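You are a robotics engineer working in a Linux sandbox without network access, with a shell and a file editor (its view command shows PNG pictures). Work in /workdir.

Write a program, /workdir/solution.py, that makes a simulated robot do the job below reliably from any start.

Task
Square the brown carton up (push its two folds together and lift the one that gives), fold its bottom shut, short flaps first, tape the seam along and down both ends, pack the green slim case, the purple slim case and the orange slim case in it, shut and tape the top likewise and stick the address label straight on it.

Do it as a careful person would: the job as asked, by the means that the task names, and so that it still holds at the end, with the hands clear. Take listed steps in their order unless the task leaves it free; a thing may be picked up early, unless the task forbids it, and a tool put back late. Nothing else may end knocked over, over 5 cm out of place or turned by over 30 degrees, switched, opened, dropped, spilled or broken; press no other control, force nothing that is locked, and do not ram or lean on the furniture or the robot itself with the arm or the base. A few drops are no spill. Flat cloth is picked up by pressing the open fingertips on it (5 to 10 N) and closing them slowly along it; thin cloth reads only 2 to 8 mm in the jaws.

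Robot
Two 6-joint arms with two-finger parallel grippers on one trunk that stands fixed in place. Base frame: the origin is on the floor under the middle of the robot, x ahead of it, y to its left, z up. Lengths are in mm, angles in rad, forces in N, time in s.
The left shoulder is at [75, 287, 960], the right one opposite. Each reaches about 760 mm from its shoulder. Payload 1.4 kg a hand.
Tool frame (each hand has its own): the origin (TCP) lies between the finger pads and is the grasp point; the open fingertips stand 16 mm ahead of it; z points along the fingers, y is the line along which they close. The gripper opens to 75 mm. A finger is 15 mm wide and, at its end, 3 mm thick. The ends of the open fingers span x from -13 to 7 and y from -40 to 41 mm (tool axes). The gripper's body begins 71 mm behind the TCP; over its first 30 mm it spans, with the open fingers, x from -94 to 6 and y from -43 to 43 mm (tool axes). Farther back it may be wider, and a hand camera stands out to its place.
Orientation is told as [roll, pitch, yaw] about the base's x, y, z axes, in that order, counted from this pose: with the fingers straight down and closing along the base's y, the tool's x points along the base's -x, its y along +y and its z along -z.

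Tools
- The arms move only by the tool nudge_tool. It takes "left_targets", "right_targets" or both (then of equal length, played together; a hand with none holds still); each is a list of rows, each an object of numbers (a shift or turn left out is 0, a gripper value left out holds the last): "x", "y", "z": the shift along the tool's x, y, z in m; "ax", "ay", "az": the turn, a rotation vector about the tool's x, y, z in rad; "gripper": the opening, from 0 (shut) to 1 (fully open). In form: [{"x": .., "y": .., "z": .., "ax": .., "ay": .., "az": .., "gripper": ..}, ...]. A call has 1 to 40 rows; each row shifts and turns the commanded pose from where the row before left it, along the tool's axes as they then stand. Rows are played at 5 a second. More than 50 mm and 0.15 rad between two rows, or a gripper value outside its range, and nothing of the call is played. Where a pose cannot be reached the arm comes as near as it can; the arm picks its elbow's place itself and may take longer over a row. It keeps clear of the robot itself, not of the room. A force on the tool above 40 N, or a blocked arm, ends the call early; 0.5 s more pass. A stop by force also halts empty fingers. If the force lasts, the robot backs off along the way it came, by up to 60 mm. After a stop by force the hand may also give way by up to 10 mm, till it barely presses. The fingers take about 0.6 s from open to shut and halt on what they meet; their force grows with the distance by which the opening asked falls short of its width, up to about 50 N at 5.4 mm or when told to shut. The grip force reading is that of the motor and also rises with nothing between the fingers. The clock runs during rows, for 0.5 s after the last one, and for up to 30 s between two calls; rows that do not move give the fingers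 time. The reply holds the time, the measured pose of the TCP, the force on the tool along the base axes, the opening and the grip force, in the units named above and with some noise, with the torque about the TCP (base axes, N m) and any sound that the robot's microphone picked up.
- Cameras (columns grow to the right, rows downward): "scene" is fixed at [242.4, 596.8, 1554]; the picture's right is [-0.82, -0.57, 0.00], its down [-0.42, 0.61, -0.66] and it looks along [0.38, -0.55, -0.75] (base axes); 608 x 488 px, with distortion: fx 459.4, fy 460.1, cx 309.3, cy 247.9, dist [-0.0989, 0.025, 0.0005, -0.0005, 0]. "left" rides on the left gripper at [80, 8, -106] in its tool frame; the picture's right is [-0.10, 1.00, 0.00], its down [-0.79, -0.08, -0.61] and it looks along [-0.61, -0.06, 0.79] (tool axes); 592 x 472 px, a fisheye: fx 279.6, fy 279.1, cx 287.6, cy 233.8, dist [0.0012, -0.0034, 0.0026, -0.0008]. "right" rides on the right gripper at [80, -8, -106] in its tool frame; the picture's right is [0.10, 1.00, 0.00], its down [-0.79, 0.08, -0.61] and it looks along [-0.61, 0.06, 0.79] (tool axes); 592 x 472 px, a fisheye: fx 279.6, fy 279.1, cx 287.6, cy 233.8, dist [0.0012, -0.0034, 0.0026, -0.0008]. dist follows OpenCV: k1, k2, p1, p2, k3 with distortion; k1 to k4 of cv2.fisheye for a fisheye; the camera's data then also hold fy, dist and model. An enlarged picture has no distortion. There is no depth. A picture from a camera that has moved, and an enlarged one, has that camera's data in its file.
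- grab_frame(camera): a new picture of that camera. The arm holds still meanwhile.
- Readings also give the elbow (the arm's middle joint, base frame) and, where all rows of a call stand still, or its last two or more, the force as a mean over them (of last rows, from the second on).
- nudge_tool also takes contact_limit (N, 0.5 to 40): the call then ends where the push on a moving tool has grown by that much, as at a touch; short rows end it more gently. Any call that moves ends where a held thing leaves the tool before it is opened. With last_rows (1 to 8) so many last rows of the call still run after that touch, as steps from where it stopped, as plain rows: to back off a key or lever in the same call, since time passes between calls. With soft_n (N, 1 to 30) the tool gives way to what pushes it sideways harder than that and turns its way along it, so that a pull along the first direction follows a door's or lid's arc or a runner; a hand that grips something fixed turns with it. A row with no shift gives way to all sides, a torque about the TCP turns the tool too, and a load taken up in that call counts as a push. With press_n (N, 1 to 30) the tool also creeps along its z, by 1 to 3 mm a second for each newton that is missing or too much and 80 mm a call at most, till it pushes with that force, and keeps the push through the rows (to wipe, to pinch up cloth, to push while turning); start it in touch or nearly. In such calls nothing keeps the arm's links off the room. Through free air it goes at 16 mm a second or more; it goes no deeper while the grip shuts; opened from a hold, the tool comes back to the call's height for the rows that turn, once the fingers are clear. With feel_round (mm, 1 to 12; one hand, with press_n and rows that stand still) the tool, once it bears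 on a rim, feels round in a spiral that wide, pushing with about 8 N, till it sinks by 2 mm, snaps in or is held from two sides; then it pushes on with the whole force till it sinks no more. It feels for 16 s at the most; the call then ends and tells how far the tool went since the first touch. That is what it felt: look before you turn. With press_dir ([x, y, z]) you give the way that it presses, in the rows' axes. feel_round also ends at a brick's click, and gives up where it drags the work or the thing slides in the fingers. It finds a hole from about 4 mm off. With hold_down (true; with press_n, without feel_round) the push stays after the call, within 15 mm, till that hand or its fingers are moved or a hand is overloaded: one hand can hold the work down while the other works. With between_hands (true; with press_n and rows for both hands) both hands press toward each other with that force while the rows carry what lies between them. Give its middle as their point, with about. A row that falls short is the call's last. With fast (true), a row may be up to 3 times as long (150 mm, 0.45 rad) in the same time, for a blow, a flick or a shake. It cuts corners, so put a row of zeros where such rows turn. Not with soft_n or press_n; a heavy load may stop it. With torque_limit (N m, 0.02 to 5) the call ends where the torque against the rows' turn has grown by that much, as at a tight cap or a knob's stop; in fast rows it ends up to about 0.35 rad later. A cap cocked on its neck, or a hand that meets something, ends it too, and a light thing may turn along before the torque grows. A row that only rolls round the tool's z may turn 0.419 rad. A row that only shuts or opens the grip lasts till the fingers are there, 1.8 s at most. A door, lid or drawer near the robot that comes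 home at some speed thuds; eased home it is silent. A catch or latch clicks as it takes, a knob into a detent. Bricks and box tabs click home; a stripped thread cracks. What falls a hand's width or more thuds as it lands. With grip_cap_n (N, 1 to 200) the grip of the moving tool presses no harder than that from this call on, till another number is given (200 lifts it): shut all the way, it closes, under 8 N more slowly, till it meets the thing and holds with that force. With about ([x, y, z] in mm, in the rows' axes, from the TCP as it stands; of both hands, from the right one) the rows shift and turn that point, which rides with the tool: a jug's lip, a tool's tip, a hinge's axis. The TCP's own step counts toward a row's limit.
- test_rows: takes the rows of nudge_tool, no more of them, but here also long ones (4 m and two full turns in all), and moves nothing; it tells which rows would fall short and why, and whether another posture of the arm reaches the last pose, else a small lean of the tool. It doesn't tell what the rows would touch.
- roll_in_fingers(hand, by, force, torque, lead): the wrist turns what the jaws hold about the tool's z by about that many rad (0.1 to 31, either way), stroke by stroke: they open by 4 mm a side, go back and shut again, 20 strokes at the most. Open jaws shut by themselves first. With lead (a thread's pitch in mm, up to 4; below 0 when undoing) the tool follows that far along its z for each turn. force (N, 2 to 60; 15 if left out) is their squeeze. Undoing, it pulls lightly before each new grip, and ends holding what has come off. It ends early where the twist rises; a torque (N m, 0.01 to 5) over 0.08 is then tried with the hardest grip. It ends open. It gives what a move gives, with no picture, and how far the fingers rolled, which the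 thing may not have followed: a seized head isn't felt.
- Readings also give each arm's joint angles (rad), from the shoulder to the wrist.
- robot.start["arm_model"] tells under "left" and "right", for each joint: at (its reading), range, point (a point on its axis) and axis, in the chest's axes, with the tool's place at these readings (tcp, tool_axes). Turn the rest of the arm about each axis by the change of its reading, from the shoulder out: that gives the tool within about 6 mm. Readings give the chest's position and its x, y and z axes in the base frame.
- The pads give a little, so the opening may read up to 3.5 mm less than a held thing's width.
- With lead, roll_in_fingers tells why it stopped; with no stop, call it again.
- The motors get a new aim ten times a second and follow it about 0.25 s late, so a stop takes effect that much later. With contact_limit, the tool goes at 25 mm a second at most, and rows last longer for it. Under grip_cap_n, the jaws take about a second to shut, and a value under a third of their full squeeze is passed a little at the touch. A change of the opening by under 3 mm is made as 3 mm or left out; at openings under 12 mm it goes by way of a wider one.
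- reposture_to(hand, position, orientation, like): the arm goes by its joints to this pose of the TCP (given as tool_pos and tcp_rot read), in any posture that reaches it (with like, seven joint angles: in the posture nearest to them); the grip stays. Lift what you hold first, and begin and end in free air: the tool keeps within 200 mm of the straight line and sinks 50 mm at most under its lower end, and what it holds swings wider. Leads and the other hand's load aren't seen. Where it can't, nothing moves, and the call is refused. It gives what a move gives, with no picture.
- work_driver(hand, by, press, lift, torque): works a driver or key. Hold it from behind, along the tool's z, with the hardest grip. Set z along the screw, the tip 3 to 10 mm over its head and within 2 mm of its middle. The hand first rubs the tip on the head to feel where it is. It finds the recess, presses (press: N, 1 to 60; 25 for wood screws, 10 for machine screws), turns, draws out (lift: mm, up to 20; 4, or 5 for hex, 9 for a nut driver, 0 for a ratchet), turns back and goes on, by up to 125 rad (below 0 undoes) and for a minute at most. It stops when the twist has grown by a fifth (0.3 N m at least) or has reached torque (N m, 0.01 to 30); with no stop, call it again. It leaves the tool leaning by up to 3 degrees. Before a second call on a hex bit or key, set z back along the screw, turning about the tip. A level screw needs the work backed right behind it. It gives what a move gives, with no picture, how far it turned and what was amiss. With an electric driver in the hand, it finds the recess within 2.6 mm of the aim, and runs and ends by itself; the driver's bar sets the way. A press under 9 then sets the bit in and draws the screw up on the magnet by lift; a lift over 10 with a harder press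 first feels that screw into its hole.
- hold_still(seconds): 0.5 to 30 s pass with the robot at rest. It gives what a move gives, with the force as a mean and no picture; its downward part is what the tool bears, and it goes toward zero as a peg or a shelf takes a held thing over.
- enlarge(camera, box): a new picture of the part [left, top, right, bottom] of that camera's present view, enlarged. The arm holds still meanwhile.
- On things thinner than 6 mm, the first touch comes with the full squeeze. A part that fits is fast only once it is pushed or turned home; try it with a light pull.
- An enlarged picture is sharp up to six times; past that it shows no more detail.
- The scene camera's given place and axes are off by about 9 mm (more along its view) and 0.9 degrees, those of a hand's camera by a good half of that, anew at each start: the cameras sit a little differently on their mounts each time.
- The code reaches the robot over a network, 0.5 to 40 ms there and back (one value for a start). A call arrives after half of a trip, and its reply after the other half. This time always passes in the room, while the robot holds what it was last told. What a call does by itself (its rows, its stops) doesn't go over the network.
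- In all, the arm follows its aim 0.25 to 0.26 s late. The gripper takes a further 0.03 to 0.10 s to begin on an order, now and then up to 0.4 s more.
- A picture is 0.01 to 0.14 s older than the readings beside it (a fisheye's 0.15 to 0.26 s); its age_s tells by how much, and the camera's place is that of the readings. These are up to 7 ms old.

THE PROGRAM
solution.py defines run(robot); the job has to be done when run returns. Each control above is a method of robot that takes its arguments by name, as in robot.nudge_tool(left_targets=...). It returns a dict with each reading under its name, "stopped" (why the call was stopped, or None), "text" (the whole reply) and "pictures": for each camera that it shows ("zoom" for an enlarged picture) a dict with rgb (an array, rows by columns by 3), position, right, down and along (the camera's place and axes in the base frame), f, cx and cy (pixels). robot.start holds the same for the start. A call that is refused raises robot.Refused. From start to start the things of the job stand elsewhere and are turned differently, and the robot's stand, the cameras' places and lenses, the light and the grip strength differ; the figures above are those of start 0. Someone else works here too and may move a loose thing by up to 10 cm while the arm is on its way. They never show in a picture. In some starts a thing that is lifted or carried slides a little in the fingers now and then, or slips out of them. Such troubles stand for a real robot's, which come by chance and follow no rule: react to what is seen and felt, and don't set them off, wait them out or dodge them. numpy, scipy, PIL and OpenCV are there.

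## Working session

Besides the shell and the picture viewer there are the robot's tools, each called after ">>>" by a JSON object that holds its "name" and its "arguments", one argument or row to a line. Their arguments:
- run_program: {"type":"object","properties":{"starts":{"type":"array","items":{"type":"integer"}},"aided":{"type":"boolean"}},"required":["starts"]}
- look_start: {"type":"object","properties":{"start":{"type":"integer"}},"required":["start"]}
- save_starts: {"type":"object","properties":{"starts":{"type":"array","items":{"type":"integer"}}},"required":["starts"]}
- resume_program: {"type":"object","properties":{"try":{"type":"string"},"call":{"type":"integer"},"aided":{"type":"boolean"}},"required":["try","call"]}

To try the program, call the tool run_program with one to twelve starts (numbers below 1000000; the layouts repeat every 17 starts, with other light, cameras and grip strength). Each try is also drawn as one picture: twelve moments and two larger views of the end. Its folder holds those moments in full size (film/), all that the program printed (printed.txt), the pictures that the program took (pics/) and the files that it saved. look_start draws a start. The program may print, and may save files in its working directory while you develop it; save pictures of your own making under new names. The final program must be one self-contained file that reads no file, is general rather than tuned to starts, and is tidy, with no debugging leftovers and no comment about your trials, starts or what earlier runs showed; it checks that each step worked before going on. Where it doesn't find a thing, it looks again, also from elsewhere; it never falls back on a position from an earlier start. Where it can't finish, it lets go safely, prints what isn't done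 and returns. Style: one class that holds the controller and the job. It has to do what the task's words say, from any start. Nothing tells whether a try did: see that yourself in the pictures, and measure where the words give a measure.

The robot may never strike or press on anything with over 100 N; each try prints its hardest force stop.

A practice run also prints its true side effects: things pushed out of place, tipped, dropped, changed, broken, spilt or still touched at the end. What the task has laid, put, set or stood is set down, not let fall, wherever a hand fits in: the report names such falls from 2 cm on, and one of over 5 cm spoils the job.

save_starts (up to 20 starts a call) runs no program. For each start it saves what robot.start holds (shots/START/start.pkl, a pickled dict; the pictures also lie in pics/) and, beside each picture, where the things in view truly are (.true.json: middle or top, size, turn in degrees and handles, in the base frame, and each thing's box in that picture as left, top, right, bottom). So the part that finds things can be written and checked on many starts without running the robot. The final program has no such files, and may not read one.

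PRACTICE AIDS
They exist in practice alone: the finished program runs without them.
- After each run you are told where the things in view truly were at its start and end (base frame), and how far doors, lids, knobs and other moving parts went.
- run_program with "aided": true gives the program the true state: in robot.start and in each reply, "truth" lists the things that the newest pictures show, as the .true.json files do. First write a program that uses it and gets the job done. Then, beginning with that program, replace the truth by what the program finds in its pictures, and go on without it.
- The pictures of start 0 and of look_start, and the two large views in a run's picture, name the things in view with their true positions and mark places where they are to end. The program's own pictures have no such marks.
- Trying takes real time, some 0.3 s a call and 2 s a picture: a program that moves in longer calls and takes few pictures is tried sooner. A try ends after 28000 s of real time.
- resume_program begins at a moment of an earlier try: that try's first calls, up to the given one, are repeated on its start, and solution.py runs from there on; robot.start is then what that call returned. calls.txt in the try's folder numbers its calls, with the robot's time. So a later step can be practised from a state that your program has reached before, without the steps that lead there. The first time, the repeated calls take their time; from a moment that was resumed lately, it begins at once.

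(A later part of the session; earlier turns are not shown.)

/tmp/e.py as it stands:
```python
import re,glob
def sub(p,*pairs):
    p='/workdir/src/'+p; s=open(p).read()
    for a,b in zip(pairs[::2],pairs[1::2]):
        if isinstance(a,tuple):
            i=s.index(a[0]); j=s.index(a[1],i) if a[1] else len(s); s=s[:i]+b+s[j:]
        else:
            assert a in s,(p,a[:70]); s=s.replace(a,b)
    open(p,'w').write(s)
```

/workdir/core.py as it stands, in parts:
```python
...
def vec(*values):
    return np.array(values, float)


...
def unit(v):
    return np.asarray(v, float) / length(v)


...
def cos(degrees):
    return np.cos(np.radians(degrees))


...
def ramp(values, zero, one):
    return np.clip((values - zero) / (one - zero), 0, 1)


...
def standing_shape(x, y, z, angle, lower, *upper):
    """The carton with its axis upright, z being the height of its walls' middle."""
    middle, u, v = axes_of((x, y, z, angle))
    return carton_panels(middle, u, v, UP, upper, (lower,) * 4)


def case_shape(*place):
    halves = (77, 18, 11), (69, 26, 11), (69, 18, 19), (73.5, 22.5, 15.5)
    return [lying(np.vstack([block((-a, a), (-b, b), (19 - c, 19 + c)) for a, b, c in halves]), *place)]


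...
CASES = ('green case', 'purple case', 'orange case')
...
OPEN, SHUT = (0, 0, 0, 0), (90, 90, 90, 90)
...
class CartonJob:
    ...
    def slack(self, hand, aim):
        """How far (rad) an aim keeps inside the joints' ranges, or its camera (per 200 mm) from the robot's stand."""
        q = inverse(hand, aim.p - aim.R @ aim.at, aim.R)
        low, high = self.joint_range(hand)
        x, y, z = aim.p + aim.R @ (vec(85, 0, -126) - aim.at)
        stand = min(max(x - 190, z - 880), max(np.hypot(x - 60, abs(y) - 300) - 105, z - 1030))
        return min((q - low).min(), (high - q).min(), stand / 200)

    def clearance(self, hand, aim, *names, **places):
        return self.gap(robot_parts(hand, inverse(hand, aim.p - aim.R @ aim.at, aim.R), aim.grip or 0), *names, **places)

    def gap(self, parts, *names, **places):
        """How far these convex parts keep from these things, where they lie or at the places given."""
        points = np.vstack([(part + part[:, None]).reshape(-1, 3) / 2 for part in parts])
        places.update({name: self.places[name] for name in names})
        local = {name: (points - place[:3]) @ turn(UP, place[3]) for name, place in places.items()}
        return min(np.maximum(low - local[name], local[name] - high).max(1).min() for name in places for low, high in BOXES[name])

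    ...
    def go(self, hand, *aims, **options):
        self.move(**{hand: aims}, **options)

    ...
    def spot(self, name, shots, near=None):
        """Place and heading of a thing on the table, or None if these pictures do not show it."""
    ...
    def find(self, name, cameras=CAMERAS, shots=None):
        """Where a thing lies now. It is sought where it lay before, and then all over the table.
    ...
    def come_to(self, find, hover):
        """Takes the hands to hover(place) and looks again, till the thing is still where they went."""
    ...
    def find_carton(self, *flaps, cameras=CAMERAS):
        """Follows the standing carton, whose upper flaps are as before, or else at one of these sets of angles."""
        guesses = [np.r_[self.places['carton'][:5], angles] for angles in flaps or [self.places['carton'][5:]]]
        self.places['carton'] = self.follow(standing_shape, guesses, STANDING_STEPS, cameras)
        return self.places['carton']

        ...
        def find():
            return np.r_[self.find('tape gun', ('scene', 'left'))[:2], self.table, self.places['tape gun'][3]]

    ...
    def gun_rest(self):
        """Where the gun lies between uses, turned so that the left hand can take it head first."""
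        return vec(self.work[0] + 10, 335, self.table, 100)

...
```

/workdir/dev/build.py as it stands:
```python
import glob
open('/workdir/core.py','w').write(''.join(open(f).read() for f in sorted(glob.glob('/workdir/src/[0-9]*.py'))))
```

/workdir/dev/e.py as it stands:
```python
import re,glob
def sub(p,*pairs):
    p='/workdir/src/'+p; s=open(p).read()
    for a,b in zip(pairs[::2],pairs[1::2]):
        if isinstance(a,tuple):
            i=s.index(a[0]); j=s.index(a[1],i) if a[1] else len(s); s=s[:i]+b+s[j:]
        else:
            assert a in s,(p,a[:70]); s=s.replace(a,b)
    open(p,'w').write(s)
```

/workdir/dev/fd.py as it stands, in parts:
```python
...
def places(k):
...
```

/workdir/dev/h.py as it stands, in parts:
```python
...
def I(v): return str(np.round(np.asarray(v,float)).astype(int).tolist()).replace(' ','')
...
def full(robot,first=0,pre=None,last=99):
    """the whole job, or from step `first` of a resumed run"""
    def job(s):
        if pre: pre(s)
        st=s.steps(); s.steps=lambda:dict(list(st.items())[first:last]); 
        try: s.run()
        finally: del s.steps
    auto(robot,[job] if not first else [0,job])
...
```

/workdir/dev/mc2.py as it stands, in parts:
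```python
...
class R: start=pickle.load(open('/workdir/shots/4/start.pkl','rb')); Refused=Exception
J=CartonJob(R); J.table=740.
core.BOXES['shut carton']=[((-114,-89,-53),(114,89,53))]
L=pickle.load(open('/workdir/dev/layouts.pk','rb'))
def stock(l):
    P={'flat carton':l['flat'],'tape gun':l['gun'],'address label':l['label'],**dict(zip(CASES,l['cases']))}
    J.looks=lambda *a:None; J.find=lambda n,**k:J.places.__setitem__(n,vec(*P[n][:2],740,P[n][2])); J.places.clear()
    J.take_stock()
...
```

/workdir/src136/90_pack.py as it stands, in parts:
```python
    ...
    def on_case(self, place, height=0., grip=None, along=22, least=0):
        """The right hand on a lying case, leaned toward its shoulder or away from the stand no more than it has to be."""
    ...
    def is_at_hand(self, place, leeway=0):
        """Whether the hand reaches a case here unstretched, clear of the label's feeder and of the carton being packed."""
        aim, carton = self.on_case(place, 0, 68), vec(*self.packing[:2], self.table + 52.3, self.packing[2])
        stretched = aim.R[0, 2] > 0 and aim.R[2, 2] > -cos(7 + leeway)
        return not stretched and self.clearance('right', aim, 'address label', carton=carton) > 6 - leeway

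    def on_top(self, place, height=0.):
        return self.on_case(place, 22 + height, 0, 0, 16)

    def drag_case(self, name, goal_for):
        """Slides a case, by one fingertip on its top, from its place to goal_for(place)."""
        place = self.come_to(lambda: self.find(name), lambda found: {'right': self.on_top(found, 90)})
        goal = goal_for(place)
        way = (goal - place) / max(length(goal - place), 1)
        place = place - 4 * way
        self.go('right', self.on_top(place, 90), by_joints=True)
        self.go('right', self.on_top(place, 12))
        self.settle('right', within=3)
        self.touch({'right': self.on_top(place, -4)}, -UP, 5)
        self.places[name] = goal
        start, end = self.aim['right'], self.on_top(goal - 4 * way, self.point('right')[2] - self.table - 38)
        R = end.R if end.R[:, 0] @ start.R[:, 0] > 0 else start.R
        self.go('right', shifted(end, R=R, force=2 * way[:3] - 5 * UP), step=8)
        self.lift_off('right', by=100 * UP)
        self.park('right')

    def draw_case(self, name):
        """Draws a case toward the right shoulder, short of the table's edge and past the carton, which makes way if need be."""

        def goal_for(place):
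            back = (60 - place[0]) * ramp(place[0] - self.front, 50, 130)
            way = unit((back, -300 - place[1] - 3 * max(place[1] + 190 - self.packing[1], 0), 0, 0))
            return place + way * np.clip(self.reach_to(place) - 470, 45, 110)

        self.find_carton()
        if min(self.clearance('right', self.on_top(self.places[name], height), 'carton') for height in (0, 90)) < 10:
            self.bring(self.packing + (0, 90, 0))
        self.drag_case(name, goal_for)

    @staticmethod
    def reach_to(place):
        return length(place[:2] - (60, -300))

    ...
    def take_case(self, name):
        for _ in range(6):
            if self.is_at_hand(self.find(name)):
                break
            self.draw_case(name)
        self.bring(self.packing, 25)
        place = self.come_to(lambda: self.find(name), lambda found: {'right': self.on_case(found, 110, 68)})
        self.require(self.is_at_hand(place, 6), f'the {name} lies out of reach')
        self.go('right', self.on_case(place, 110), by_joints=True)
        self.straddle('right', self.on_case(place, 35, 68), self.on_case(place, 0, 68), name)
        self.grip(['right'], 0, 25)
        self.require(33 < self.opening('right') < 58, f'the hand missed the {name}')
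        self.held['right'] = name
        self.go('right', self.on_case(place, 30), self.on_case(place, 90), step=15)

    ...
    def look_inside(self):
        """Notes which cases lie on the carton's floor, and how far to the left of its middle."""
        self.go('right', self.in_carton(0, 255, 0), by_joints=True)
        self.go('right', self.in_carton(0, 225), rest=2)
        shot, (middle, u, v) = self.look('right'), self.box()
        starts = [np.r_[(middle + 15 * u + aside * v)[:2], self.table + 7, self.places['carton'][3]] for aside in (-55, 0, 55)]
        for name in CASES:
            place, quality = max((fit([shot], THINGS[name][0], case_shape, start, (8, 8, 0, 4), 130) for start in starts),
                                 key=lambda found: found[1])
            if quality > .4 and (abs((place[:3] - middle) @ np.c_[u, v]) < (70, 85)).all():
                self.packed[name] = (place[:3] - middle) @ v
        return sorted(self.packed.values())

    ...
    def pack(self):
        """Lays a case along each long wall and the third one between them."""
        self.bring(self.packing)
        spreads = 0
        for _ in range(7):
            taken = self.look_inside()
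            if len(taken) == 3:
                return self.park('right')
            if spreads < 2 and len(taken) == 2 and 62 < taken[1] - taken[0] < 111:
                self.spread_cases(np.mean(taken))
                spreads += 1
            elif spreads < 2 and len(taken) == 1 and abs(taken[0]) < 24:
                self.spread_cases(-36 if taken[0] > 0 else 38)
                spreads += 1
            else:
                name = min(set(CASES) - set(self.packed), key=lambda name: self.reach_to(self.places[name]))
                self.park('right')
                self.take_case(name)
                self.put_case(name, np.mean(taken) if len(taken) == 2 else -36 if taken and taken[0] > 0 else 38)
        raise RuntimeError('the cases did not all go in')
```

```bash
cd /workdir/dev; python3 - <<'E'
from e import *
sub('90_pack.py','''        aim, carton = self.on_case(place, 0, 68), vec(*self.packing[:2], self.table + 52.3, self.packing[2])
        stretched = aim.R[0, 2] > 0 and aim.R[2, 2] > -cos(7 + leeway)
        return not stretched and self.clearance('right', aim, 'address label', carton=carton) > 6 - leeway

    def on_top(self, place, height=0.):
        return self.on_case(place, 22 + height, 0, 0, 16)
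''','''        aim = self.on_case(place, 0, 68)
        stretched = aim.R[0, 2] > 0 and aim.R[2, 2] > -cos(7 + leeway)
        return not stretched and self.clearance('right', aim, 'address label', carton=self.upright_at(self.packing)) > 6 - leeway

    def upright_at(self, spot):
        return vec(*spot[:2], self.table + 52.3, spot[2])

    def on_top(self, place, height=0.):
        """A fingertip on a case. Far out, the hand turns its body away from the carton."""
        return self.on_case(np.r_[place[:3], -90 - 30 * ramp(place[0], 420, 520)], 22 + height, 0, 0, 16)
''','''        """Draws a case toward the right shoulder, short of the table's edge and past the carton, which makes way if need be."""

        def goal_for(place):
            back = (60 - place[0]) * ramp(place[0] - self.front, 50, 130)
            way = unit((back, -300 - place[1] - 3 * max(place[1] + 190 - self.packing[1], 0), 0, 0))
            return place + way * np.clip(self.reach_to(place) - 470, 45, 110)

        self.find_carton()
        if min(self.clearance('right', self.on_top(self.places[name], height), 'carton') for height in (0, 90)) < 10:
            self.bring(self.packing + (0, 90, 0))
        self.drag_case(name, goal_for)
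''','''        """Draws a case toward the right shoulder till it is at hand. The carton makes way as far as it has to."""

        def goal_for(place):
            back = (60 - place[0]) * ramp(place[0] - self.front, 50, 130)
            ways = [unit((back, -300 - place[1] - swerve * max(place[1] + 190 - self.packing[1], 0), 0, 0)) for swerve in (3, 2, 1, .3)]
            return max((place + way * np.clip(self.reach_to(place) - 470, 45, 110) for way in ways),
                       key=lambda goal: min(self.gap(case_shape(*goal), 'address label'), 8))

        def room(spot):
            carton, place = self.upright_at(spot), self.places[name]
            aims = [self.on_top(at, height) for at in (place, goal_for(place)) for height in (0, 90)]
            gun = self.gap(standing_shape(*carton, 90, *OPEN), 'tape gun')
            return min(20, 4 * gun, *(self.clearance('right', aim, carton=carton) for aim in aims))

        for _ in range(6):
            if self.is_at_hand(self.find(name)):
                return
            self.bring(max([self.find_carton()[[0, 1, 3]], *(vec(self.packing[0], y, 0) for y in (80, 110, 140, 170))], key=room), 18)
            self.drag_case(name, goal_for)
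''','''        for _ in range(6):
            if self.is_at_hand(self.find(name)):
                break
            self.draw_case(name)
        self.bring(self.packing, 25)
''','''        self.draw_case(name)
        self.bring(self.packing, 25)
''','''        self.bring(self.packing)
        spreads = 0
''','''        for name in CASES:
            if name not in self.packed and self.gap(case_shape(*self.places[name]), carton=self.upright_at(self.packing)) < 5:
                self.draw_case(name)
        self.bring(self.packing)
        spreads = 0
''')
E
cd ..; python3 dev/build.py; cat > dev/mc3.py <<'E'
import sys; sys.path.insert(0,'/workdir/dev')
from mc2 import *
J.drag_case=lambda *a:None
def sim(k,name,st=None):
    J.drag_case=lambda *a:None
    stock(L[k]); J.places['tape gun']=J.gun_rest()
    if st is not None: J.places[name]=vec(st[0],st[1],740,st[2])
    J.find=lambda n,**k:J.places[n]
    J.places['carton']=np.r_[J.upright_at(J.packing),90,0,0,0,0]; J.find_carton=lambda *a,**k:J.places['carton']
    def bring(to,within=14): J.places['carton'][[0,1,3]]=to
    J.bring=bring; o=[]
    def drag(n,gf):
        p=J.places[n]; g=gf(p); A=[J.on_top(q,h) for q in(p,(p+g)/2,g) for h in(0,90)]
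        o.append('-> %s car%.0f c%.0f f%.0f s%.2f case c%.0f f%.0f'%(g[:2].round().astype(int).tolist(),J.places['carton'][1],min(J.clearance('right',a,'carton') for a in A),min(J.clearance('right',a,'address label') for a in A),min(J.slack('right',a) for a in A),J.gap(case_shape(*g),'carton'),J.gap(case_shape(*g),'address label'))); J.places[n]=g
    J.drag_case=drag; p0=J.places[name].copy(); t=time.time(); J.draw_case(name)
    if o: print(k,p0.round()[[0,1,3]],' '.join(o),'OK' if J.is_at_hand(J.places[name]) else 'FAIL','%.1fs'%(time.time()-t))
import time
for st in ((641,48,-72),(641,48,0),(545,-20,-95),(600,110,-90),(560,60,-60),(680,0,40),(620,-40,20)): sim(15,CASES[2],st)
for k in L:
    if k!=8:
        for n in CASES: sim(k,n)
E
python3 dev/mc3.py
```

```text
15 [641.  48. -72.] -> [551, -16] car170 c23 f44 s-0.25 case c27 f12 -> [496, -96] car170 c28 f49 s0.07 case c98 f28 -> [463, -127] car170 c80 f65 s0.59 case c129 f46 -> [426, -152] car170 c107 f83 s0.72 case c154 f69 -> [385, -172] car170 c130 f103 s0.80 case c174 f98 OK 1.2s
15 [641.  48.   0.] -> [585, -47] car170 c23 f26 s-0.25 case c102 f22 -> [495, -110] car170 c53 f26 s0.13 case c165 f12 -> [459, -138] car170 c94 f61 s0.61 case c193 f33 OK 0.7s
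15 [545. -20. -95.] -> [494, -94] car170 c24 f51 s0.17 case c97 f49 -> [461, -125] car170 c78 f68 s0.59 case c128 f67 -> [424, -151] car170 c105 f86 s0.72 case c154 f90 -> [384, -171] car170 c129 f104 s0.79 case c174 f119 OK 1.0s
15 [600. 110. -90.] -> [556, 9] car170 c-11 f57 s-0.25 case c31 f30 -> [499, -85] car170 c17 f56 s0.09 case c89 f44 -> [467, -117] car170 c69 f67 s0.56 case c121 f60 -> [432, -144] car170 c98 f83 s0.70 case c148 f81 -> [392, -166] car170 c123 f102 s0.79 case c170 f108 OK 1.3s
15 [560.  60. -60.] -> [512, -39] car170 c-3 f70 s0.15 case c44 f30 -> [481, -81] car170 c27 f70 s0.33 case c86 f40 -> [451, -114] car170 c62 f84 s0.61 case c119 f55 -> [417, -143] car170 c93 f97 s0.73 case c148 f74 -> [378, -166] car170 c120 f106 s0.77 case c171 f100 OK 1.3s
15 [680.   0.  40.] -> [602, -78] car110 c26 f3 s-0.25 case c86 f8 -> [507, -132] car110 c36 f3 s0.09 case c88 f16 -> [467, -154] car110 c56 f45 s0.60 case c111 f43 -> [426, -171] car110 c77 f69 s0.73 case c128 f74 OK 1.0s
15 [620. -40.  20.] -> [523, -91] car140 c46 f25 s0.16 case c94 f6 -> [489, -122] car140 c48 f44 s0.48 case c125 f21 -> [452, -147] car140 c76 f62 s0.64 case c150 f44 -> [412, -167] car140 c98 f85 s0.76 case c170 f73 OK 1.0s
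0 [ 604. -195.   71.] -> [521, -211] car15 c29 f21 s0.09 case c58 f79 OK 0.3s
1 [ 419. -191.  -74.] -> [376, -204] car15 c28 f42 s0.70 case c51 f57 OK 0.3s
2 [ 428. -169.   81.] -> [386, -184] car80 c59 f39 s0.78 case c96 f59 OK 0.3s
3 [ 626. -216.  -81.] -> [525, -231] car15 c55 f26 s0.14 case c78 f102 OK 0.2s
4 [ 317. -175.  -90.] -> [317, -220] car80 c58 f173 s0.45 case c134 f205 OK 0.3s
4 [ 485. -175.  -90.] -> [442, -188] car80 c68 f38 s0.71 case c102 f80 OK 0.3s
5 [ 329. -151.   89.] -> [329, -196] car80 c40 f119 s0.52 case c110 f130 OK 0.3s
5 [ 487. -153.  -88.] -> [444, -168] car80 c47 f19 s0.68 case c81 f33 OK 0.3s
6 [ 536. -206.   75.] -> [492, -215] car15 c32 f32 s0.59 case c62 f54 OK 0.3s
7 [ 435. -225.  -90.] -> [391, -234] car15 c54 f50 s0.72 case c83 f81 OK 0.3s
10 [ 538. -222.  -88.] -> [494, -229] car15 c47 f10 s0.60 case c78 f44 OK 0.2s
11 [ 535. -175.  -90.] -> [491, -186] car80 c67 f32 s0.56 case c100 f81 OK 0.2s
12 [ 492. -133.   26.] -> [453, -155] car80 c27 f46 s0.65 case c92 f44 OK 0.2s
13 [ 541. -141.  -85.] -> [498, -155] car80 c35 f10 s0.50 case c68 f39 OK 0.2s
14 [ 363. -171.   84.] -> [333, -204] car80 c57 f132 s0.53 case c117 f182 OK 0.2s
14 [ 533. -243.  -90.] -> [488, -248] car19 c71 f23 s0.63 case c102 f53 OK 0.2s
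15 [ 306. -162.   82.] -> [301, -207] car80 c46 f190 s0.38 case c119 f183 OK 0.2s
15 [641.  48. -72.] -> [551, -16] car170 c23 f44 s-0.25 case c27 f12 -> [496, -96] car170 c28 f49 s0.07 case c98 f28 -> [463, -127] car170 c80 f65 s0.59 case c129 f46 -> [426, -152] car170 c107 f83 s0.72 case c154 f69 -> [385, -172] car170 c130 f103 s0.80 case c174 f98 OK 0.8s
16 [ 535. -225.  -90.] -> [491, -232] car15 c50 f30 s0.61 case c81 f81 OK 0.2s
```

```bash
cd /workdir; cat > dev/mc4.py <<'E'
import sys; sys.path.insert(0,'/workdir/dev')
from mc2 import *
stock(L[15])
for p in((641,48),(600,110),(680,0),(551,-16),(626,-216),(604,-195),(660,-200)):
    o=[]
    for hd in(-90,-100,-110,-120):
        A=[J.on_case(vec(*p,740,hd),22+h,0,0,16) for h in(0,50,90)]
        o.append('%d: '%hd+' '.join('%.2f/%.0f'%(J.slack('right',a),np.degrees(np.arccos(-a.R[2,2]))) for a in A)+' c%.0f'%min(J.clearance('right',a,carton=vec(385,170,792,0)) for a in A))
    print(p,' | '.join(o))
for k,i in((2,2),(4,0),(4,2),(5,0),(5,2),(11,2),(12,2),(13,2),(14,0),(15,0)):
    stock(L[k]); p=J.places[CASES[i]]
    print(k,i,J.packing.round(),[round(min(J.clearance('right',a(h),carton=J.upright_at(J.packing)) for h in(0,90))) for a in(lambda h:J.on_top(p,h),lambda h:J.on_case(p,22+h,0,0,16))])
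E
sed -i 's/^J=CartonJob(R); J.table=740./J=CartonJob(R); J.table=740.; J.drag_case=lambda *a:None/' dev/mc2.py; python3 dev/mc4.py
```

```text
(641, 48) -90: 0.19/42 0.09/42 0.11/44 c12 | -100: 0.10/42 0.16/44 -0.02/44 c18 | -110: 0.18/44 0.07/44 -0.25/16 c12 | -120: 0.12/44 -0.01/44 -0.25/16 c23
(600, 110) -90: 0.12/42 0.17/44 0.01/44 c-25 | -100: 0.19/44 0.09/44 -0.25/16 c-22 | -110: 0.12/44 -0.00/44 -0.25/16 c-17 | -120: 0.07/44 -0.11/44 -0.25/16 c-11
(680, 0) -90: 0.15/44 0.07/44 -0.25/16 c47 | -100: 0.05/44 -0.09/44 -0.25/16 c49 | -110: -0.07/44 -0.25/16 -0.25/16 c44 | -120: -0.25/16 -0.25/16 -0.25/16 c51
(551, -16) -90: 0.19/16 0.19/18 0.15/20 c13 | -100: 0.08/16 0.07/18 0.21/22 c7 | -110: 0.16/18 0.15/20 0.11/22 c13 | -120: 0.08/18 0.07/20 0.21/24 c27
(626, -216) -90: 0.34/16 0.20/16 0.17/18 c204 | -100: 0.24/16 0.06/16 0.20/20 c198 | -110: 0.12/16 0.11/18 0.07/20 c195 | -120: 0.18/18 0.17/20 0.14/22 c196
(604, -195) -90: 0.53/16 0.42/16 0.28/16 c181 | -100: 0.45/16 0.34/16 0.16/16 c178 | -110: 0.38/16 0.24/16 0.21/18 c175 | -120: 0.30/16 0.14/16 0.09/18 c175
(660, -200) -90: 0.19/22 0.20/24 0.18/26 c190 | -100: 0.22/24 0.06/24 0.21/28 c184 | -110: 0.10/24 0.11/26 0.09/28 c181 | -120: 0.17/26 0.17/28 0.16/30 c182
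2 2 [385.  27.   0.] [17, 13]
4 0 [385.  15.   0.] [15, 15]
4 2 [385.  15.   0.] [3, 11]
5 0 [385.  38.   0.] [16, 15]
5 2 [385.  38.   0.] [5, 13]
11 2 [385.  15.   0.] [16, 11]
12 2 [385.  33.   0.] [-20, 16]
13 2 [385.  49.   0.] [22, 13]
14 0 [385.  19.   0.] [14, 11]
15 0 [385.  29.   0.] [17, 15]
```

```bash
cd /workdir/dev; python3 - <<'E'
from e import *
sub('90_pack.py','''    def on_top(self, place, height=0.):
        """A fingertip on a case. Far out, the hand turns its body away from the carton."""
        return self.on_case(np.r_[place[:3], -90 - 30 * ramp(place[0], 420, 520)], 22 + height, 0, 0, 16)

    def drag_case(self, name, goal_for):
        """Slides a case, by one fingertip on its top, from its place to goal_for(place)."""
        place = self.come_to(lambda: self.find(name), lambda found: {'right': self.on_top(found, 90)})
''','''    def on_top(self, place, angle, height):
        """A fingertip at this height over a case, the hand's camera heading at `angle`."""
        return self.on_case(np.r_[place[:3], angle], 22 + height, 0, 0, 16)

    def drag_case(self, name, goal_for, angle=-90):
        """Slides a case, by one fingertip on its top, from its place to goal_for(place)."""
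        place = self.come_to(lambda: self.find(name), lambda found: {'right': self.on_top(found, angle, 90)})
''','''        self.go('right', self.on_top(place, 90), by_joints=True)
        self.go('right', self.on_top(place, 12))
''','''        self.go('right', self.on_top(place, angle, 90), by_joints=True)
        self.go('right', self.on_top(place, angle, 12))
''','''self.on_top(place, -4)''','''self.on_top(place, angle, -4)''',
'''self.on_top(goal - 4 * way, self.point''','''self.on_top(goal - 4 * way, angle, self.point''',
'''        def room(spot):
            carton, place = self.upright_at(spot), self.places[name]
            aims = [self.on_top(at, height) for at in (place, goal_for(place)) for height in (0, 90)]
            gun = self.gap(standing_shape(*carton, 90, *OPEN), 'tape gun')
            return min(20, 4 * gun, *(self.clearance('right', aim, carton=carton) for aim in aims))

        for _ in range(6):
            if self.is_at_hand(self.find(name)):
                return
            self.bring(max([self.find_carton()[[0, 1, 3]], *(vec(self.packing[0], y, 0) for y in (80, 110, 140, 170))], key=room), 18)
            self.drag_case(name, goal_for)
''','''        def room(spot, angle):
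            carton, place = self.upright_at(spot), self.places[name]
            aims = [self.on_top(at, angle, height) for at in (place, goal_for(place)) for height in (0, 90)]
            return min(20, 4 * self.gap(standing_shape(*carton, 90, *OPEN), 'tape gun'),
                       *(min(self.clearance('right', aim, carton=carton), 500 * self.slack('right', aim)) for aim in aims))

        for _ in range(8):
            if self.is_at_hand(self.find(name)):
                return
            here = self.find_carton()[[0, 1, 3]]
            spots = [here] if room(here, -90) > 9 else [vec(self.packing[0], y, 0) for y in (110, 140, 170)]
            spot, angle = max(((spot, angle) for spot in spots for angle in (-90, -120)), key=lambda choice: room(*choice))
            self.bring(spot, 18)
            self.drag_case(name, goal_for, angle)
''')
E
cd ..; python3 dev/build.py; sed -i 's/def drag(n,gf):/def drag(n,gf,an):/; s/J.on_top(q,h)/J.on_top(q,an,h)/; s/car%.0f c%.0f f/a%d car%.0f c%.0f f/; s/tolist(),J.places/tolist(),an,J.places/' dev/mc3.py; python3 dev/mc3.py
```

```text
15 [641.  48. -72.] -> [551, -16] a-90 car170 c8 f15 s0.11 case c27 f12 -> [496, -96] a-120 car170 c28 f49 s0.07 case c98 f28 -> [463, -127] a-90 car170 c75 f65 s0.64 case c129 f46 -> [426, -152] a-90 car170 c105 f73 s0.74 case c154 f69 -> [385, -172] a-90 car170 c130 f101 s0.80 case c174 f98 OK 1.0s
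15 [641.  48.   0.] -> [585, -47] a-90 car170 c12 f15 s0.09 case c102 f22 -> [495, -110] a-90 car170 c43 f29 s0.09 case c165 f12 -> [459, -138] a-90 car170 c89 f63 s0.66 case c193 f33 OK 0.6s
15 [545. -20. -95.] -> [494, -94] a-120 car170 c24 f51 s0.17 case c97 f49 -> [461, -125] a-90 car170 c72 f65 s0.64 case c128 f67 -> [424, -151] a-90 car170 c103 f75 s0.74 case c154 f90 -> [384, -171] a-90 car170 c129 f103 s0.79 case c174 f119 OK 0.8s
15 [600. 110. -90.] -> [556, 9] a-90 car170 c-25 f51 s0.01 case c31 f30 -> [499, -85] a-120 car170 c17 f56 s0.09 case c89 f44 -> [467, -117] a-90 car170 c63 f64 s0.61 case c121 f60 -> [432, -144] a-90 car170 c95 f73 s0.72 case c148 f81 -> [392, -166] a-90 car170 c122 f98 s0.80 case c170 f108 OK 1.1s
15 [560.  60. -60.] -> [512, -39] a-120 car170 c-3 f67 s0.15 case c44 f30 -> [481, -81] a-90 car170 c32 f66 s0.49 case c86 f40 -> [451, -114] a-90 car170 c58 f73 s0.65 case c119 f55 -> [417, -143] a-90 car170 c91 f83 s0.75 case c148 f74 -> [378, -166] a-90 car170 c120 f106 s0.77 case c171 f100 OK 0.7s
15 [680.   0.  40.] -> [602, -78] a-90 car110 c10 f6 s-0.25 case c86 f8 -> [507, -132] a-90 car110 c26 f6 s0.07 case c88 f16 -> [467, -154] a-90 car110 c52 f49 s0.66 case c111 f43 -> [426, -171] a-90 car110 c75 f71 s0.76 case c128 f74 OK 0.6s
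15 [620. -40.  20.] -> [523, -91] a-90 car140 c30 f27 s0.13 case c94 f6 -> [489, -122] a-90 car140 c48 f49 s0.56 case c125 f21 -> [452, -147] a-90 car140 c71 f63 s0.68 case c150 f44 -> [412, -167] a-90 car140 c96 f82 s0.77 case c170 f73 OK 0.6s
0 [ 604. -195.   71.] -> [521, -211] a-90 car15 c29 f39 s0.28 case c58 f79 OK 0.1s
1 [ 419. -191.  -74.] -> [376, -204] a-90 car15 c28 f42 s0.70 case c51 f57 OK 0.1s
2 [ 428. -169.   81.] -> [386, -184] a-90 car27 c19 f39 s0.78 case c43 f59 OK 0.2s
3 [ 626. -216.  -81.] -> [525, -231] a-90 car15 c51 f30 s0.17 case c78 f102 OK 0.2s
4 [ 317. -175.  -90.] -> [317, -220] a-90 car15 c15 f173 s0.45 case c69 f205 OK 0.2s
4 [ 485. -175.  -90.] -> [442, -188] a-90 car15 c11 f50 s0.74 case c37 f80 OK 0.1s
5 [ 329. -151.   89.] -> [329, -196] a-90 car38 c16 f119 s0.52 case c68 f130 OK 0.1s
5 [ 487. -153.  -88.] -> [444, -168] a-90 car38 c14 f23 s0.72 case c39 f33 OK 0.1s
6 [ 536. -206.   75.] -> [492, -215] a-90 car15 c40 f39 s0.66 case c62 f54 OK 0.1s
7 [ 435. -225.  -90.] -> [391, -234] a-90 car15 c54 f50 s0.72 case c83 f81 OK 0.1s
10 [ 538. -222.  -88.] -> [494, -229] a-90 car15 c56 f20 s0.67 case c78 f44 OK 0.1s
11 [ 535. -175.  -90.] -> [491, -186] a-120 car15 c8 f32 s0.56 case c35 f81 OK 0.1s
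12 [ 492. -133.   26.] -> [453, -155] a-90 car110 c53 f51 s0.69 case c122 f44 OK 0.2s
13 [ 541. -141.  -85.] -> [498, -155] a-120 car49 c11 f10 s0.50 case c37 f39 OK 0.1s
14 [ 363. -171.   84.] -> [333, -204] a-90 car19 c14 f132 s0.53 case c56 f182 OK 0.1s
14 [ 533. -243.  -90.] -> [488, -248] a-90 car19 c79 f31 s0.66 case c102 f53 OK 0.1s
15 [ 306. -162.   82.] -> [301, -207] a-90 car29 c17 f190 s0.38 case c68 f183 OK 0.1s
15 [641.  48. -72.] -> [551, -16] a-90 car170 c8 f15 s0.11 case c27 f12 -> [496, -96] a-120 car170 c28 f49 s0.07 case c98 f28 -> [463, -127] a-90 car170 c75 f65 s0.64 case c129 f46 -> [426, -152] a-90 car170 c105 f73 s0.74 case c154 f69 -> [385, -172] a-90 car170 c130 f101 s0.80 case c174 f98 OK 0.6s
16 [ 535. -225.  -90.] -> [491, -232] a-90 car15 c58 f50 s0.68 case c81 f81 OK 0.1s
```

```bash
cd /workdir/dev; python3 - <<'E'
from e import *
sub('90_pack.py','''            spots = [here] if room(here, -90) > 9 else [vec(self.packing[0], y, 0) for y in (110, 140, 170)]
            spot, angle = max(((spot, angle) for spot in spots for angle in (-90, -120)), key=lambda choice: room(*choice))
''','''            choices = [(vec(self.packing[0], y, 0), angle) for y in (110, 140, 170) for angle in (-90, -120)]
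            spot, angle = (here, -90) if room(here, -90) > 9 else max(choices, key=lambda choice: room(*choice))
''')
E
cd ..; python3 dev/build.py; cat >> dev/h.py <<'E'
_ts=_C.tape_shown
def _t(shots,top,u,v):
    r=_ts(shots,top,u,v); print('tape',[np.round(x,2).tolist() for x in r],I(top),file=open('tape.txt','a'))
    for x in shots: print('   ',x['camera'],[np.round(y,2).tolist() for y in _ts([x],top,u,v)],file=open('tape.txt','a'))
    return r
_C.tape_shown=_t
E
cat > solution.py <<'E'
import sys; sys.path.insert(0,'/workdir/dev')
from h import *
def run(robot): full(robot,0,None,6)
E
```

```text
(no output)
```

>>> {"name": "run_program", "arguments": {
  "starts": [134,219,216],
  "aided": true
}}

```text
start 134: the program ran to its end; ended at 1221 s after 862 calls; force stops 0; side effects: none; picture: runs/137_start134/film.png
truly, at the start (base frame, mm): brown carton middle [447.0, 240.0, 742.0], turned -103.0 degrees; green slim case middle [306.0, -162.0, 759.0], turned -98.0 degrees; brown carton inside top [404.0, 250.0, 828.0], turned -103.0 degrees; purple slim case middle [440.0, -188.0, 759.0], turned -172.0 degrees; orange slim case middle [641.0, 48.0, 759.0], turned -72.0 degrees; address label middle [625.0, -177.0, 815.0], turned -114.0 degrees; brown carton back bottom flap middle [319.0, 95.0, 752.0], turned to 0.0 degrees (shut 90.0, open 0.0); brown carton right bottom flap middle [317.0, 69.0, 745.0], turned to -0.0 degrees (shut 90.0, open 0.0); brown carton back wall middle [410.0, 74.0, 752.0], turned to 178.0 degrees (shut 90.0, open 0.0); brown carton right wall middle [405.0, 50.0, 745.0], turned to 2.0 degrees (shut 90.0, open 0.0); brown carton front bottom flap middle [356.0, 261.0, 742.0], turned to 0.0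 degrees (shut 90.0, open 0.0); brown carton left bottom flap middle [365.0, 284.0, 749.0], turned to 0.0 degrees (shut 90.0, open 0.0); brown carton left wall middle [453.0, 265.0, 749.0], turned to 2.0 degrees (shut 90.0, open 0.0); brown carton back top flap middle [502.0, 54.0, 752.0], turned to 0.0 degrees (shut 90.0, open 0.0); brown carton front top flap middle [539.0, 220.0, 742.0], turned to 0.0 degrees (shut 90.0, open 0.0); brown carton left top flap middle [541.0, 245.0, 749.0], turned to 0.0 degrees (shut 90.0, open 0.0)
truly, at the end (base frame, mm): brown carton middle [380.0, 122.0, 792.0], turned 1.0 degrees; green slim case middle [389.0, 94.0, 766.0], turned -179.0 degrees; purple slim case middle [398.0, -24.0, 766.0], turned -178.0 degrees; orange slim case middle [384.0, 36.0, 766.0], turned 179.0 degrees; address label middle [625.0, -177.0, 815.0], turned -114.0 degrees; brown carton back top flap middle [385.0, -53.0, 886.0], turned to -1.3 degrees (shut 90.0, open 0.0); brown carton left top flap middle [269.0, 32.0, 882.0], turned to -1.4 degrees (shut 90.0, open 0.0); brown carton back wall middle [385.0, -52.0, 792.0], turned to 90.3 degrees (shut 90.0, open 0.0); brown carton left wall middle [270.0, 32.0, 792.0], turned to 89.7 degrees (shut 90.0, open 0.0); brown carton right top flap middle [495.0, 38.0, 882.0], turned to -1.5 degrees (shut 90.0, open 0.0); brown carton left bottom flap middle [314.0, 33.0, 745.0], turned to 89.7 degrees (shut 90.0, open 0.0); brown carton front top flap middle [380.0, 123.0, 886.0], turned to -1.3 degrees (shut 90.0, open 0.0); red tape gun middle [502.0, 510.0, 769.0], turned 22.0 degrees; brown carton right wall middle [494.0, 37.0, 792.0], turned to 89.7 degrees (shut 90.0, open 0.0)
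truly, parts that move: brown carton back bottom flap turns from 90 (shut) to 0 (open) degrees: 0 at the start, -4.8 to 90.3 on the way, 90 at the end; brown carton right bottom flap turns from 90 (shut) to 0 (open) degrees: -0 at the start, -0.2 to 121.6 on the way, 89.7 at the end; brown carton back wall turns from 90 (shut) to 0 (open) degrees: 178 at the start, 45.1 to 178 on the way, 90.3 at the end; brown carton right wall turns from 90 (shut) to 0 (open) degrees: 2 at the start, 2 to 134.9 on the way, 89.7 at the end; brown carton front bottom flap turns from 90 (shut) to 0 (open) degrees: 0 at the start, -5.4 to 90.3 on the way, 90 at the end; brown carton left bottom flap turns from 90 (shut) to 0 (open) degrees: 0 at the start, -1.1 to 114.7 on the way, 89.7 at the end; brown carton left wall turns from 90 (shut) to 0 (open) degrees: 2 at the start, 2 to 134.9 on the way, 89.7 at the end; brown carton back top flap turns from 90 (shut) to 0 (open) degrees: 0 at the start, -5.8 to 7.4 on the way, -1.3 at the end
Trouble: the tape has a gap.
The carton is packed, taped and labelled.

start 219: the program ran to its end; ended at 1099 s after 795 calls; force stops 0; side effects: none; picture: runs/137_start219/film.png
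truly, at the start (base frame, mm): brown carton middle [447.0, 240.0, 742.0], turned -103.0 degrees; green slim case middle [306.0, -162.0, 759.0], turned -98.0 degrees; brown carton inside top [404.0, 250.0, 828.0], turned -103.0 degrees; purple slim case middle [440.0, -188.0, 759.0], turned -172.0 degrees; orange slim case middle [641.0, 48.0, 759.0], turned -72.0 degrees; address label middle [625.0, -177.0, 815.0], turned -114.0 degrees; brown carton back bottom flap middle [319.0, 95.0, 752.0], turned to 0.0 degrees (shut 90.0, open 0.0); brown carton right bottom flap middle [317.0, 69.0, 745.0], turned to -0.0 degrees (shut 90.0, open 0.0); brown carton right wall middle [405.0, 50.0, 745.0], turned to 2.0 degrees (shut 90.0, open 0.0); brown carton back wall middle [410.0, 74.0, 752.0], turned to 178.0 degrees (shut 90.0, open 0.0); brown carton front bottom flap middle [356.0, 261.0, 742.0], turned to 0.0 degrees (shut 90.0, open 0.0); brown carton left bottom flap middle [365.0, 284.0, 749.0], turned to 0.0 degrees (shut 90.0, open 0.0); brown carton back top flap middle [502.0, 54.0, 752.0], turned to 0.0 degrees (shut 90.0, open 0.0); brown carton left wall middle [453.0, 265.0, 749.0], turned to 2.0 degrees (shut 90.0, open 0.0); brown carton front top flap middle [539.0, 220.0, 742.0], turned to 0.0 degrees (shut 90.0, open 0.0); brown carton left top flap middle [541.0, 245.0, 749.0], turned to 0.0 degrees (shut 90.0, open 0.0)
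truly, at the end (base frame, mm): brown carton middle [373.0, 115.0, 792.0], turned 1.0 degrees; green slim case middle [388.0, 87.0, 766.0], turned -179.0 degrees; purple slim case middle [392.0, -31.0, 766.0], turned -178.0 degrees; orange slim case middle [388.0, 30.0, 766.0], turned -178.0 degrees; address label middle [625.0, -177.0, 815.0], turned -114.0 degrees; brown carton back top flap middle [378.0, -60.0, 887.0], turned to -1.3 degrees (shut 90.0, open 0.0); brown carton left top flap middle [263.0, 25.0, 882.0], turned to -1.4 degrees (shut 90.0, open 0.0); brown carton back wall middle [378.0, -59.0, 793.0], turned to 90.2 degrees (shut 90.0, open 0.0); brown carton left wall middle [264.0, 25.0, 793.0], turned to 89.8 degrees (shut 90.0, open 0.0); brown carton right top flap middle [488.0, 30.0, 882.0], turned to -1.3 degrees (shut 90.0, open 0.0); brown carton left bottom flap middle [307.0, 26.0, 746.0], turned to 89.7 degrees (shut 90.0, open 0.0); brown carton front top flap middle [373.0, 116.0, 886.0], turned to -1.3 degrees (shut 90.0, open 0.0); red tape gun middle [509.0, 501.0, 769.0], turned 17.0 degrees; brown carton right wall middle [487.0, 30.0, 793.0], turned to 89.8 degrees (shut 90.0, open 0.0); brown carton front bottom flap middle [374.0, 71.0, 742.0], turned to 90.0 degrees (shut 90.0, open 0.0)
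truly, parts that move: brown carton back bottom flap turns from 90 (shut) to 0 (open) degrees: 0 at the start, -4.6 to 90.3 on the way, 89.9 at the end; brown carton right bottom flap turns from 90 (shut) to 0 (open) degrees: -0 at the start, -0 to 124 on the way, 89.7 at the end; brown carton right wall turns from 90 (shut) to 0 (open) degrees: 2 at the start, 2 to 135 on the way, 89.8 at the end; brown carton back wall turns from 90 (shut) to 0 (open) degrees: 178 at the start, 45 to 178 on the way, 90.2 at the end; brown carton front bottom flap turns from 90 (shut) to 0 (open) degrees: 0 at the start, -5.4 to 90.3 on the way, 90 at the end; brown carton left bottom flap turns from 90 (shut) to 0 (open) degrees: 0 at the start, -0.9 to 117.1 on the way, 89.7 at the end; brown carton back top flap turns from 90 (shut) to 0 (open) degrees: 0 at the start, -5.3 to 6.8 on the way, -1.3 at the end; brown carton left wall turns from 90 (shut) to 0 (open) degrees: 2 at the start, 2 to 135 on the way, 89.8 at the end
The carton is packed, taped and labelled.

start 216: the program ran to its end; ended at 1356 s after 963 calls; force stops 0; side effects: none; picture: runs/137_start216/film.png
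truly, at the start (base frame, mm): brown carton middle [471.0, 208.0, 742.0], turned -73.0 degrees; green slim case middle [318.0, -255.0, 759.0], turned 87.0 degrees; brown carton inside top [428.0, 195.0, 828.0], turned -73.0 degrees; purple slim case middle [437.0, -316.0, 759.0], turned -121.0 degrees; orange slim case middle [492.0, -133.0, 759.0], turned 26.0 degrees; address label middle [651.0, -179.0, 815.0], turned -50.0 degrees; brown carton front bottom flap middle [381.0, 181.0, 742.0], turned to 0.0 degrees (shut 90.0, open 0.0); brown carton left bottom flap middle [378.0, 206.0, 749.0], turned to 0.0 degrees (shut 90.0, open 0.0); brown carton back bottom flap middle [431.0, 18.0, 752.0], turned to 0.0 degrees (shut 90.0, open 0.0); brown carton right bottom flap middle [442.0, -5.0, 745.0], turned to -0.0 degrees (shut 90.0, open 0.0); brown carton left wall middle [464.0, 232.0, 749.0], turned to 2.0 degrees (shut 90.0, open 0.0); brown carton back wall middle [520.0, 45.0, 752.0], turned to 178.0 degrees (shut 90.0, open 0.0); brown carton left top flap middle [550.0, 258.0, 749.0], turned to 0.0 degrees (shut 90.0, open 0.0); brown carton front top flap middle [561.0, 235.0, 742.0], turned to 0.0 degrees (shut 90.0, open 0.0); brown carton back top flap middle [610.0, 73.0, 752.0], turned to 0.0 degrees (shut 90.0, open 0.0)
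truly, at the end (base frame, mm): brown carton middle [391.0, 123.0, 793.0], turned -1.0 degrees; green slim case middle [405.0, 95.0, 766.0], turned -1.0 degrees; purple slim case middle [418.0, -23.0, 766.0], turned 180.0 degrees; orange slim case middle [408.0, 36.0, 766.0], turned 1.0 degrees; address label middle [651.0, -179.0, 815.0], turned -50.0 degrees; brown carton back top flap middle [391.0, -52.0, 886.0], turned to -1.3 degrees (shut 90.0, open 0.0); brown carton left top flap middle [279.0, 38.0, 882.0], turned to 0.1 degrees (shut 90.0, open 0.0); brown carton back wall middle [391.0, -51.0, 792.0], turned to 90.8 degrees (shut 90.0, open 0.0); red tape gun middle [492.0, 490.0, 769.0], turned 18.0 degrees; brown carton left wall middle [279.0, 38.0, 793.0], turned to 89.2 degrees (shut 90.0, open 0.0); brown carton front top flap middle [391.0, 124.0, 886.0], turned to -1.3 degrees (shut 90.0, open 0.0); brown carton right top flap middle [504.0, 35.0, 882.0], turned to -1.5 degrees (shut 90.0, open 0.0)
truly, parts that move: brown carton front bottom flap turns from 90 (shut) to 0 (open) degrees: 0 at the start, -6.5 to 90.3 on the way, 89.9 at the end; brown carton left bottom flap turns from 90 (shut) to 0 (open) degrees: 0 at the start, -0.3 to 113.4 on the way, 89.7 at the end; brown carton back bottom flap turns from 90 (shut) to 0 (open) degrees: 0 at the start, -6.8 to 90.3 on the way, 89.9 at the end; brown carton right bottom flap turns from 90 (shut) to 0 (open) degrees: -0 at the start, -0.6 to 120.6 on the way, 89.7 at the end; brown carton left wall turns from 90 (shut) to 0 (open) degrees: 2 at the start, 2 to 135 on the way, 89.2 at the end; brown carton back wall turns from 90 (shut) to 0 (open) degrees: 178 at the start, 45 to 178 on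 the way, 90.8 at the end; brown carton left top flap turns from 90 (shut) to 0 (open) degrees: 0 at the start, 0 to 0.1 on the way, 0.1 at the end; brown carton front top flap turns from 90 (shut) to 0 (open) degrees: 0 at the start, -7.7 to 4.1 on the way, -1.3 at the end
Trouble: the carton did not turn over.
Trouble: the carton did not turn over.
Trouble: the carton did not turn over.
Trouble: the carton did not turn over.
Trouble: the carton did not turn over.
The carton is packed, taped and labelled.
```

```bash
cd /workdir; cat runs/137_start134/tape.txt; echo; cat runs/137_start216/tape.txt | grep ^tape; cat runs/137_start216/log.txt | cut -c1-230
```

```text
tape [[0.01, 0.08, 0.05], [0.68, 0.72, 0.78, 0.75, 0.75, 0.7, 0.71, 0.72, 0.71, 0.72, 0.67], [0.64, 0.6, 0.54]] [380,88,927]
    left [[], [], [0.64, 0.6, 0.54]]
    right [[0.01, 0.08, 0.05], [], []]
    right [[], [0.27, 0.31, 0.34, 0.25, 0.31, 0.46, 0.55, 0.61, 0.62, 0.64], []]
    scene [[], [0.67, 0.68, 0.72, 0.78, 0.75, 0.75, 0.7, 0.71, 0.72, 0.71, 0.72], []]
tape [[0.61, 0.64, 0.15], [0.71, 0.73, 0.74, 0.76, 0.74, 0.7, 0.71, 0.69, 0.73, 0.73, 0.71], [0.62, 0.55, 0.48]] [379,88,927]
    left [[], [], [0.62, 0.55, 0.48]]
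    right [[0.61, 0.64, 0.15], [], []]
    right [[], [0.27, 0.3, 0.34, 0.25, 0.29, 0.46, 0.54, 0.59, 0.63, 0.63], []]
    scene [[], [0.71, 0.71, 0.73, 0.74, 0.76, 0.74, 0.7, 0.71, 0.69, 0.73, 0.73], []]
tape [[], [0.69, 0.7, 0.76, 0.78, 0.79, 0.74, 0.72, 0.71, 0.71, 0.73, 0.72], []] [379,88,927]
    right [[], [0.27, 0.31, 0.27, 0.25, 0.31, 0.48, 0.55, 0.61, 0.63, 0.64], []]
    scene [[], [0.72, 0.69, 0.7, 0.76, 0.78, 0.79, 0.74, 0.72, 0.71, 0.71, 0.73], []]
tape [[0.14, 0.03, 0.01], [0.29, 0.04, 0.18, 0.21, 0.23, 0.19, 0.13, 0.22, 0.32, 0.11, 0.03], []] [355,30,927]
    right [[], [0.29, 0.04, 0.18, 0.21, 0.23, -0.03, 0.13, 0.22, 0.32, 0.11], []]
    scene [[0.14, 0.03, 0.01], [0.03, 0.02, -0.01, 0.01, 0.02, 0.08, 0.19, -0.08, -0.05, 0.11, 0.07], []]

tape [[1.03, 0.98, 0.91], [0.65, 0.42, 0.28, 0.32, 0.28, 0.27, 0.25, 0.44, 0.55, 0.61, 0.63], [0.25, 0.25, 0.25]] [371,59,928]
tape [[], [0.29, 0.32, 0.29, 0.27, 0.25, 0.45, 0.56, 0.6, 0.64, 0.64], []] [371,59,928]
tape [[], [0.14, 0.36, 0.17, 0.37, 0.33, 0.37, 0.24, 0.2, 0.28, 0.27, 0.07], []] [369,51,928]
tape [[], [0.11, 0.39, 0.18, 0.37, 0.35, 0.36, 0.07, 0.27, 0.29, 0.25, 0.09], []] [368,51,928]
tape [[], [0.18, 0.35, 0.13, 0.39, 0.3, 0.32, 0.18, 0.21, 0.26, 0.31, 0.09], []] [417,52,928]
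tape [[], [0.06, 0.28, 0.08, 0.35, 0.31, 0.32, 0.57, 0.22, 0.27, 0.25, 0.06], []] [417,55,928]
tape [[], [0.12, 0.34, 0.13, 0.38, 0.3, 0.33, 0.28, 0.16, 0.28, 0.29, 0.07], []] [416,52,928]
tape [[], [0.04, 0.3, 0.1, 0.35, 0.31, 0.32, 0.06, 0.22, 0.29, 0.28, 0.09], []] [416,55,928]
tape [[], [0.14, 0.33, 0.12, 0.39, 0.32, 0.33, 0.34, 0.14, 0.27, 0.28, 0.07], []] [416,51,928]
tape [[], [0.14, 0.35, 0.16, 0.4, 0.32, 0.37, 0.43, 0.23, 0.3, 0.26, 0.06], []] [416,51,928]
tape [[], [0.19, 0.36, 0.16, 0.38, 0.32, 0.35, 0.23, 0.15, 0.27, 0.31, 0.08], []] [418,50,928]
tape [[], [0.06, 0.3, 0.1, 0.36, 0.33, 0.34, 0.28, 0.22, 0.3, 0.23, 0.08], []] [417,55,928]
tape [[], [0.18, 0.4, 0.18, 0.39, 0.31, 0.34, 0.11, 0.15, 0.25, 0.31, 0.08], []] [419,50,928]
CK 59 calibrate TRUE [496,126,747,17] B l0 r-0 f0 b0 sq2 T l0 r-0 f0 b t94
spot orange case None  q0.38
spot orange case None  q0.63
CK 139 set_up TRUE [426,52,876,6] B l-0 r0 f-1 b-1 sq89 T l0 r1 f-0 b1 t267
CK 408 seal TRUE [391,48,876,21] B l90 r90 f90 b90 sq89 T l0 r1 f1 b1 t653
ERR #452 the carton did not turn over ['set_upright:1581'] TRUE [389,44,792,-5] B l90 r90 f90 b90 sq89 T l0 r1 f1 b1
CK 460 let_go TRUE [389,44,792,-5] B l90 r90 f90 b90 sq89 T l0 r1 f1 b1 t718
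ERR #500 the carton did not turn over ['set_upright:1581'] TRUE [438,41,792,-7] B l90 r90 f90 b90 sq89 T l0 r1 f1 b1
CK 508 let_go TRUE [438,41,792,-7] B l90 r90 f90 b90 sq89 T l0 r1 f1 b1 t778
ERR #548 the carton did not turn over ['set_upright:1581'] TRUE [436,41,792,-8] B l90 r90 f90 b90 sq89 T l0 r1 f1 b2
CK 556 let_go TRUE [436,41,792,-8] B l90 r90 f90 b90 sq89 T l0 r1 f1 b2 t841
ERR #598 the carton did not turn over ['set_upright:1581'] TRUE [436,40,792,-6] B l90 r90 f90 b90 sq89 T l0 r1 f1 b2
CK 606 let_go TRUE [436,40,792,-6] B l90 r90 f90 b90 sq89 T l0 r1 f1 b2 t905
ERR #646 the carton did not turn over ['set_upright:1581'] TRUE [438,40,792,-7] B l90 r90 f90 b90 sq89 T l0 r1 f1 b2
CK 654 let_go TRUE [438,40,792,-7] B l90 r90 f90 b90 sq89 T l0 r1 f1 b2 t968
CK 696 set_upright TRUE [439,40,792,-8] B l90 r90 f90 b90 sq89 T l0 r1 f1 b2 t1023
    case in fingers green case [-1.9  0.8  4. ] [0.78, 0.81, 0.76] [-8,-13,3]
    case in fingers purple case [ 0.  -1.   3.8] [0.78, 0.8, 0.76] [-7,-14,5]
  #806>> the right forearm leant on something, up to 5 N
  #807>> the right forearm leant on something, up to 5 N
  #820>> the right forearm leant on something, up to 7 N
    case in fingers orange case [-0.9 -2.8  3.5] [0.75, 0.78, 0.72] [-9,-13,5]
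CK 940 pack TRUE [391,36,793,0] B l90 r90 f90 b90 sq89 T l0 r-2 f-1 b-1 t1325
CK 963 job TRUE [391,36,793,0] B l90 r90 f90 b90 sq89 T l0 r-2 f-1 b-1 t1356
```

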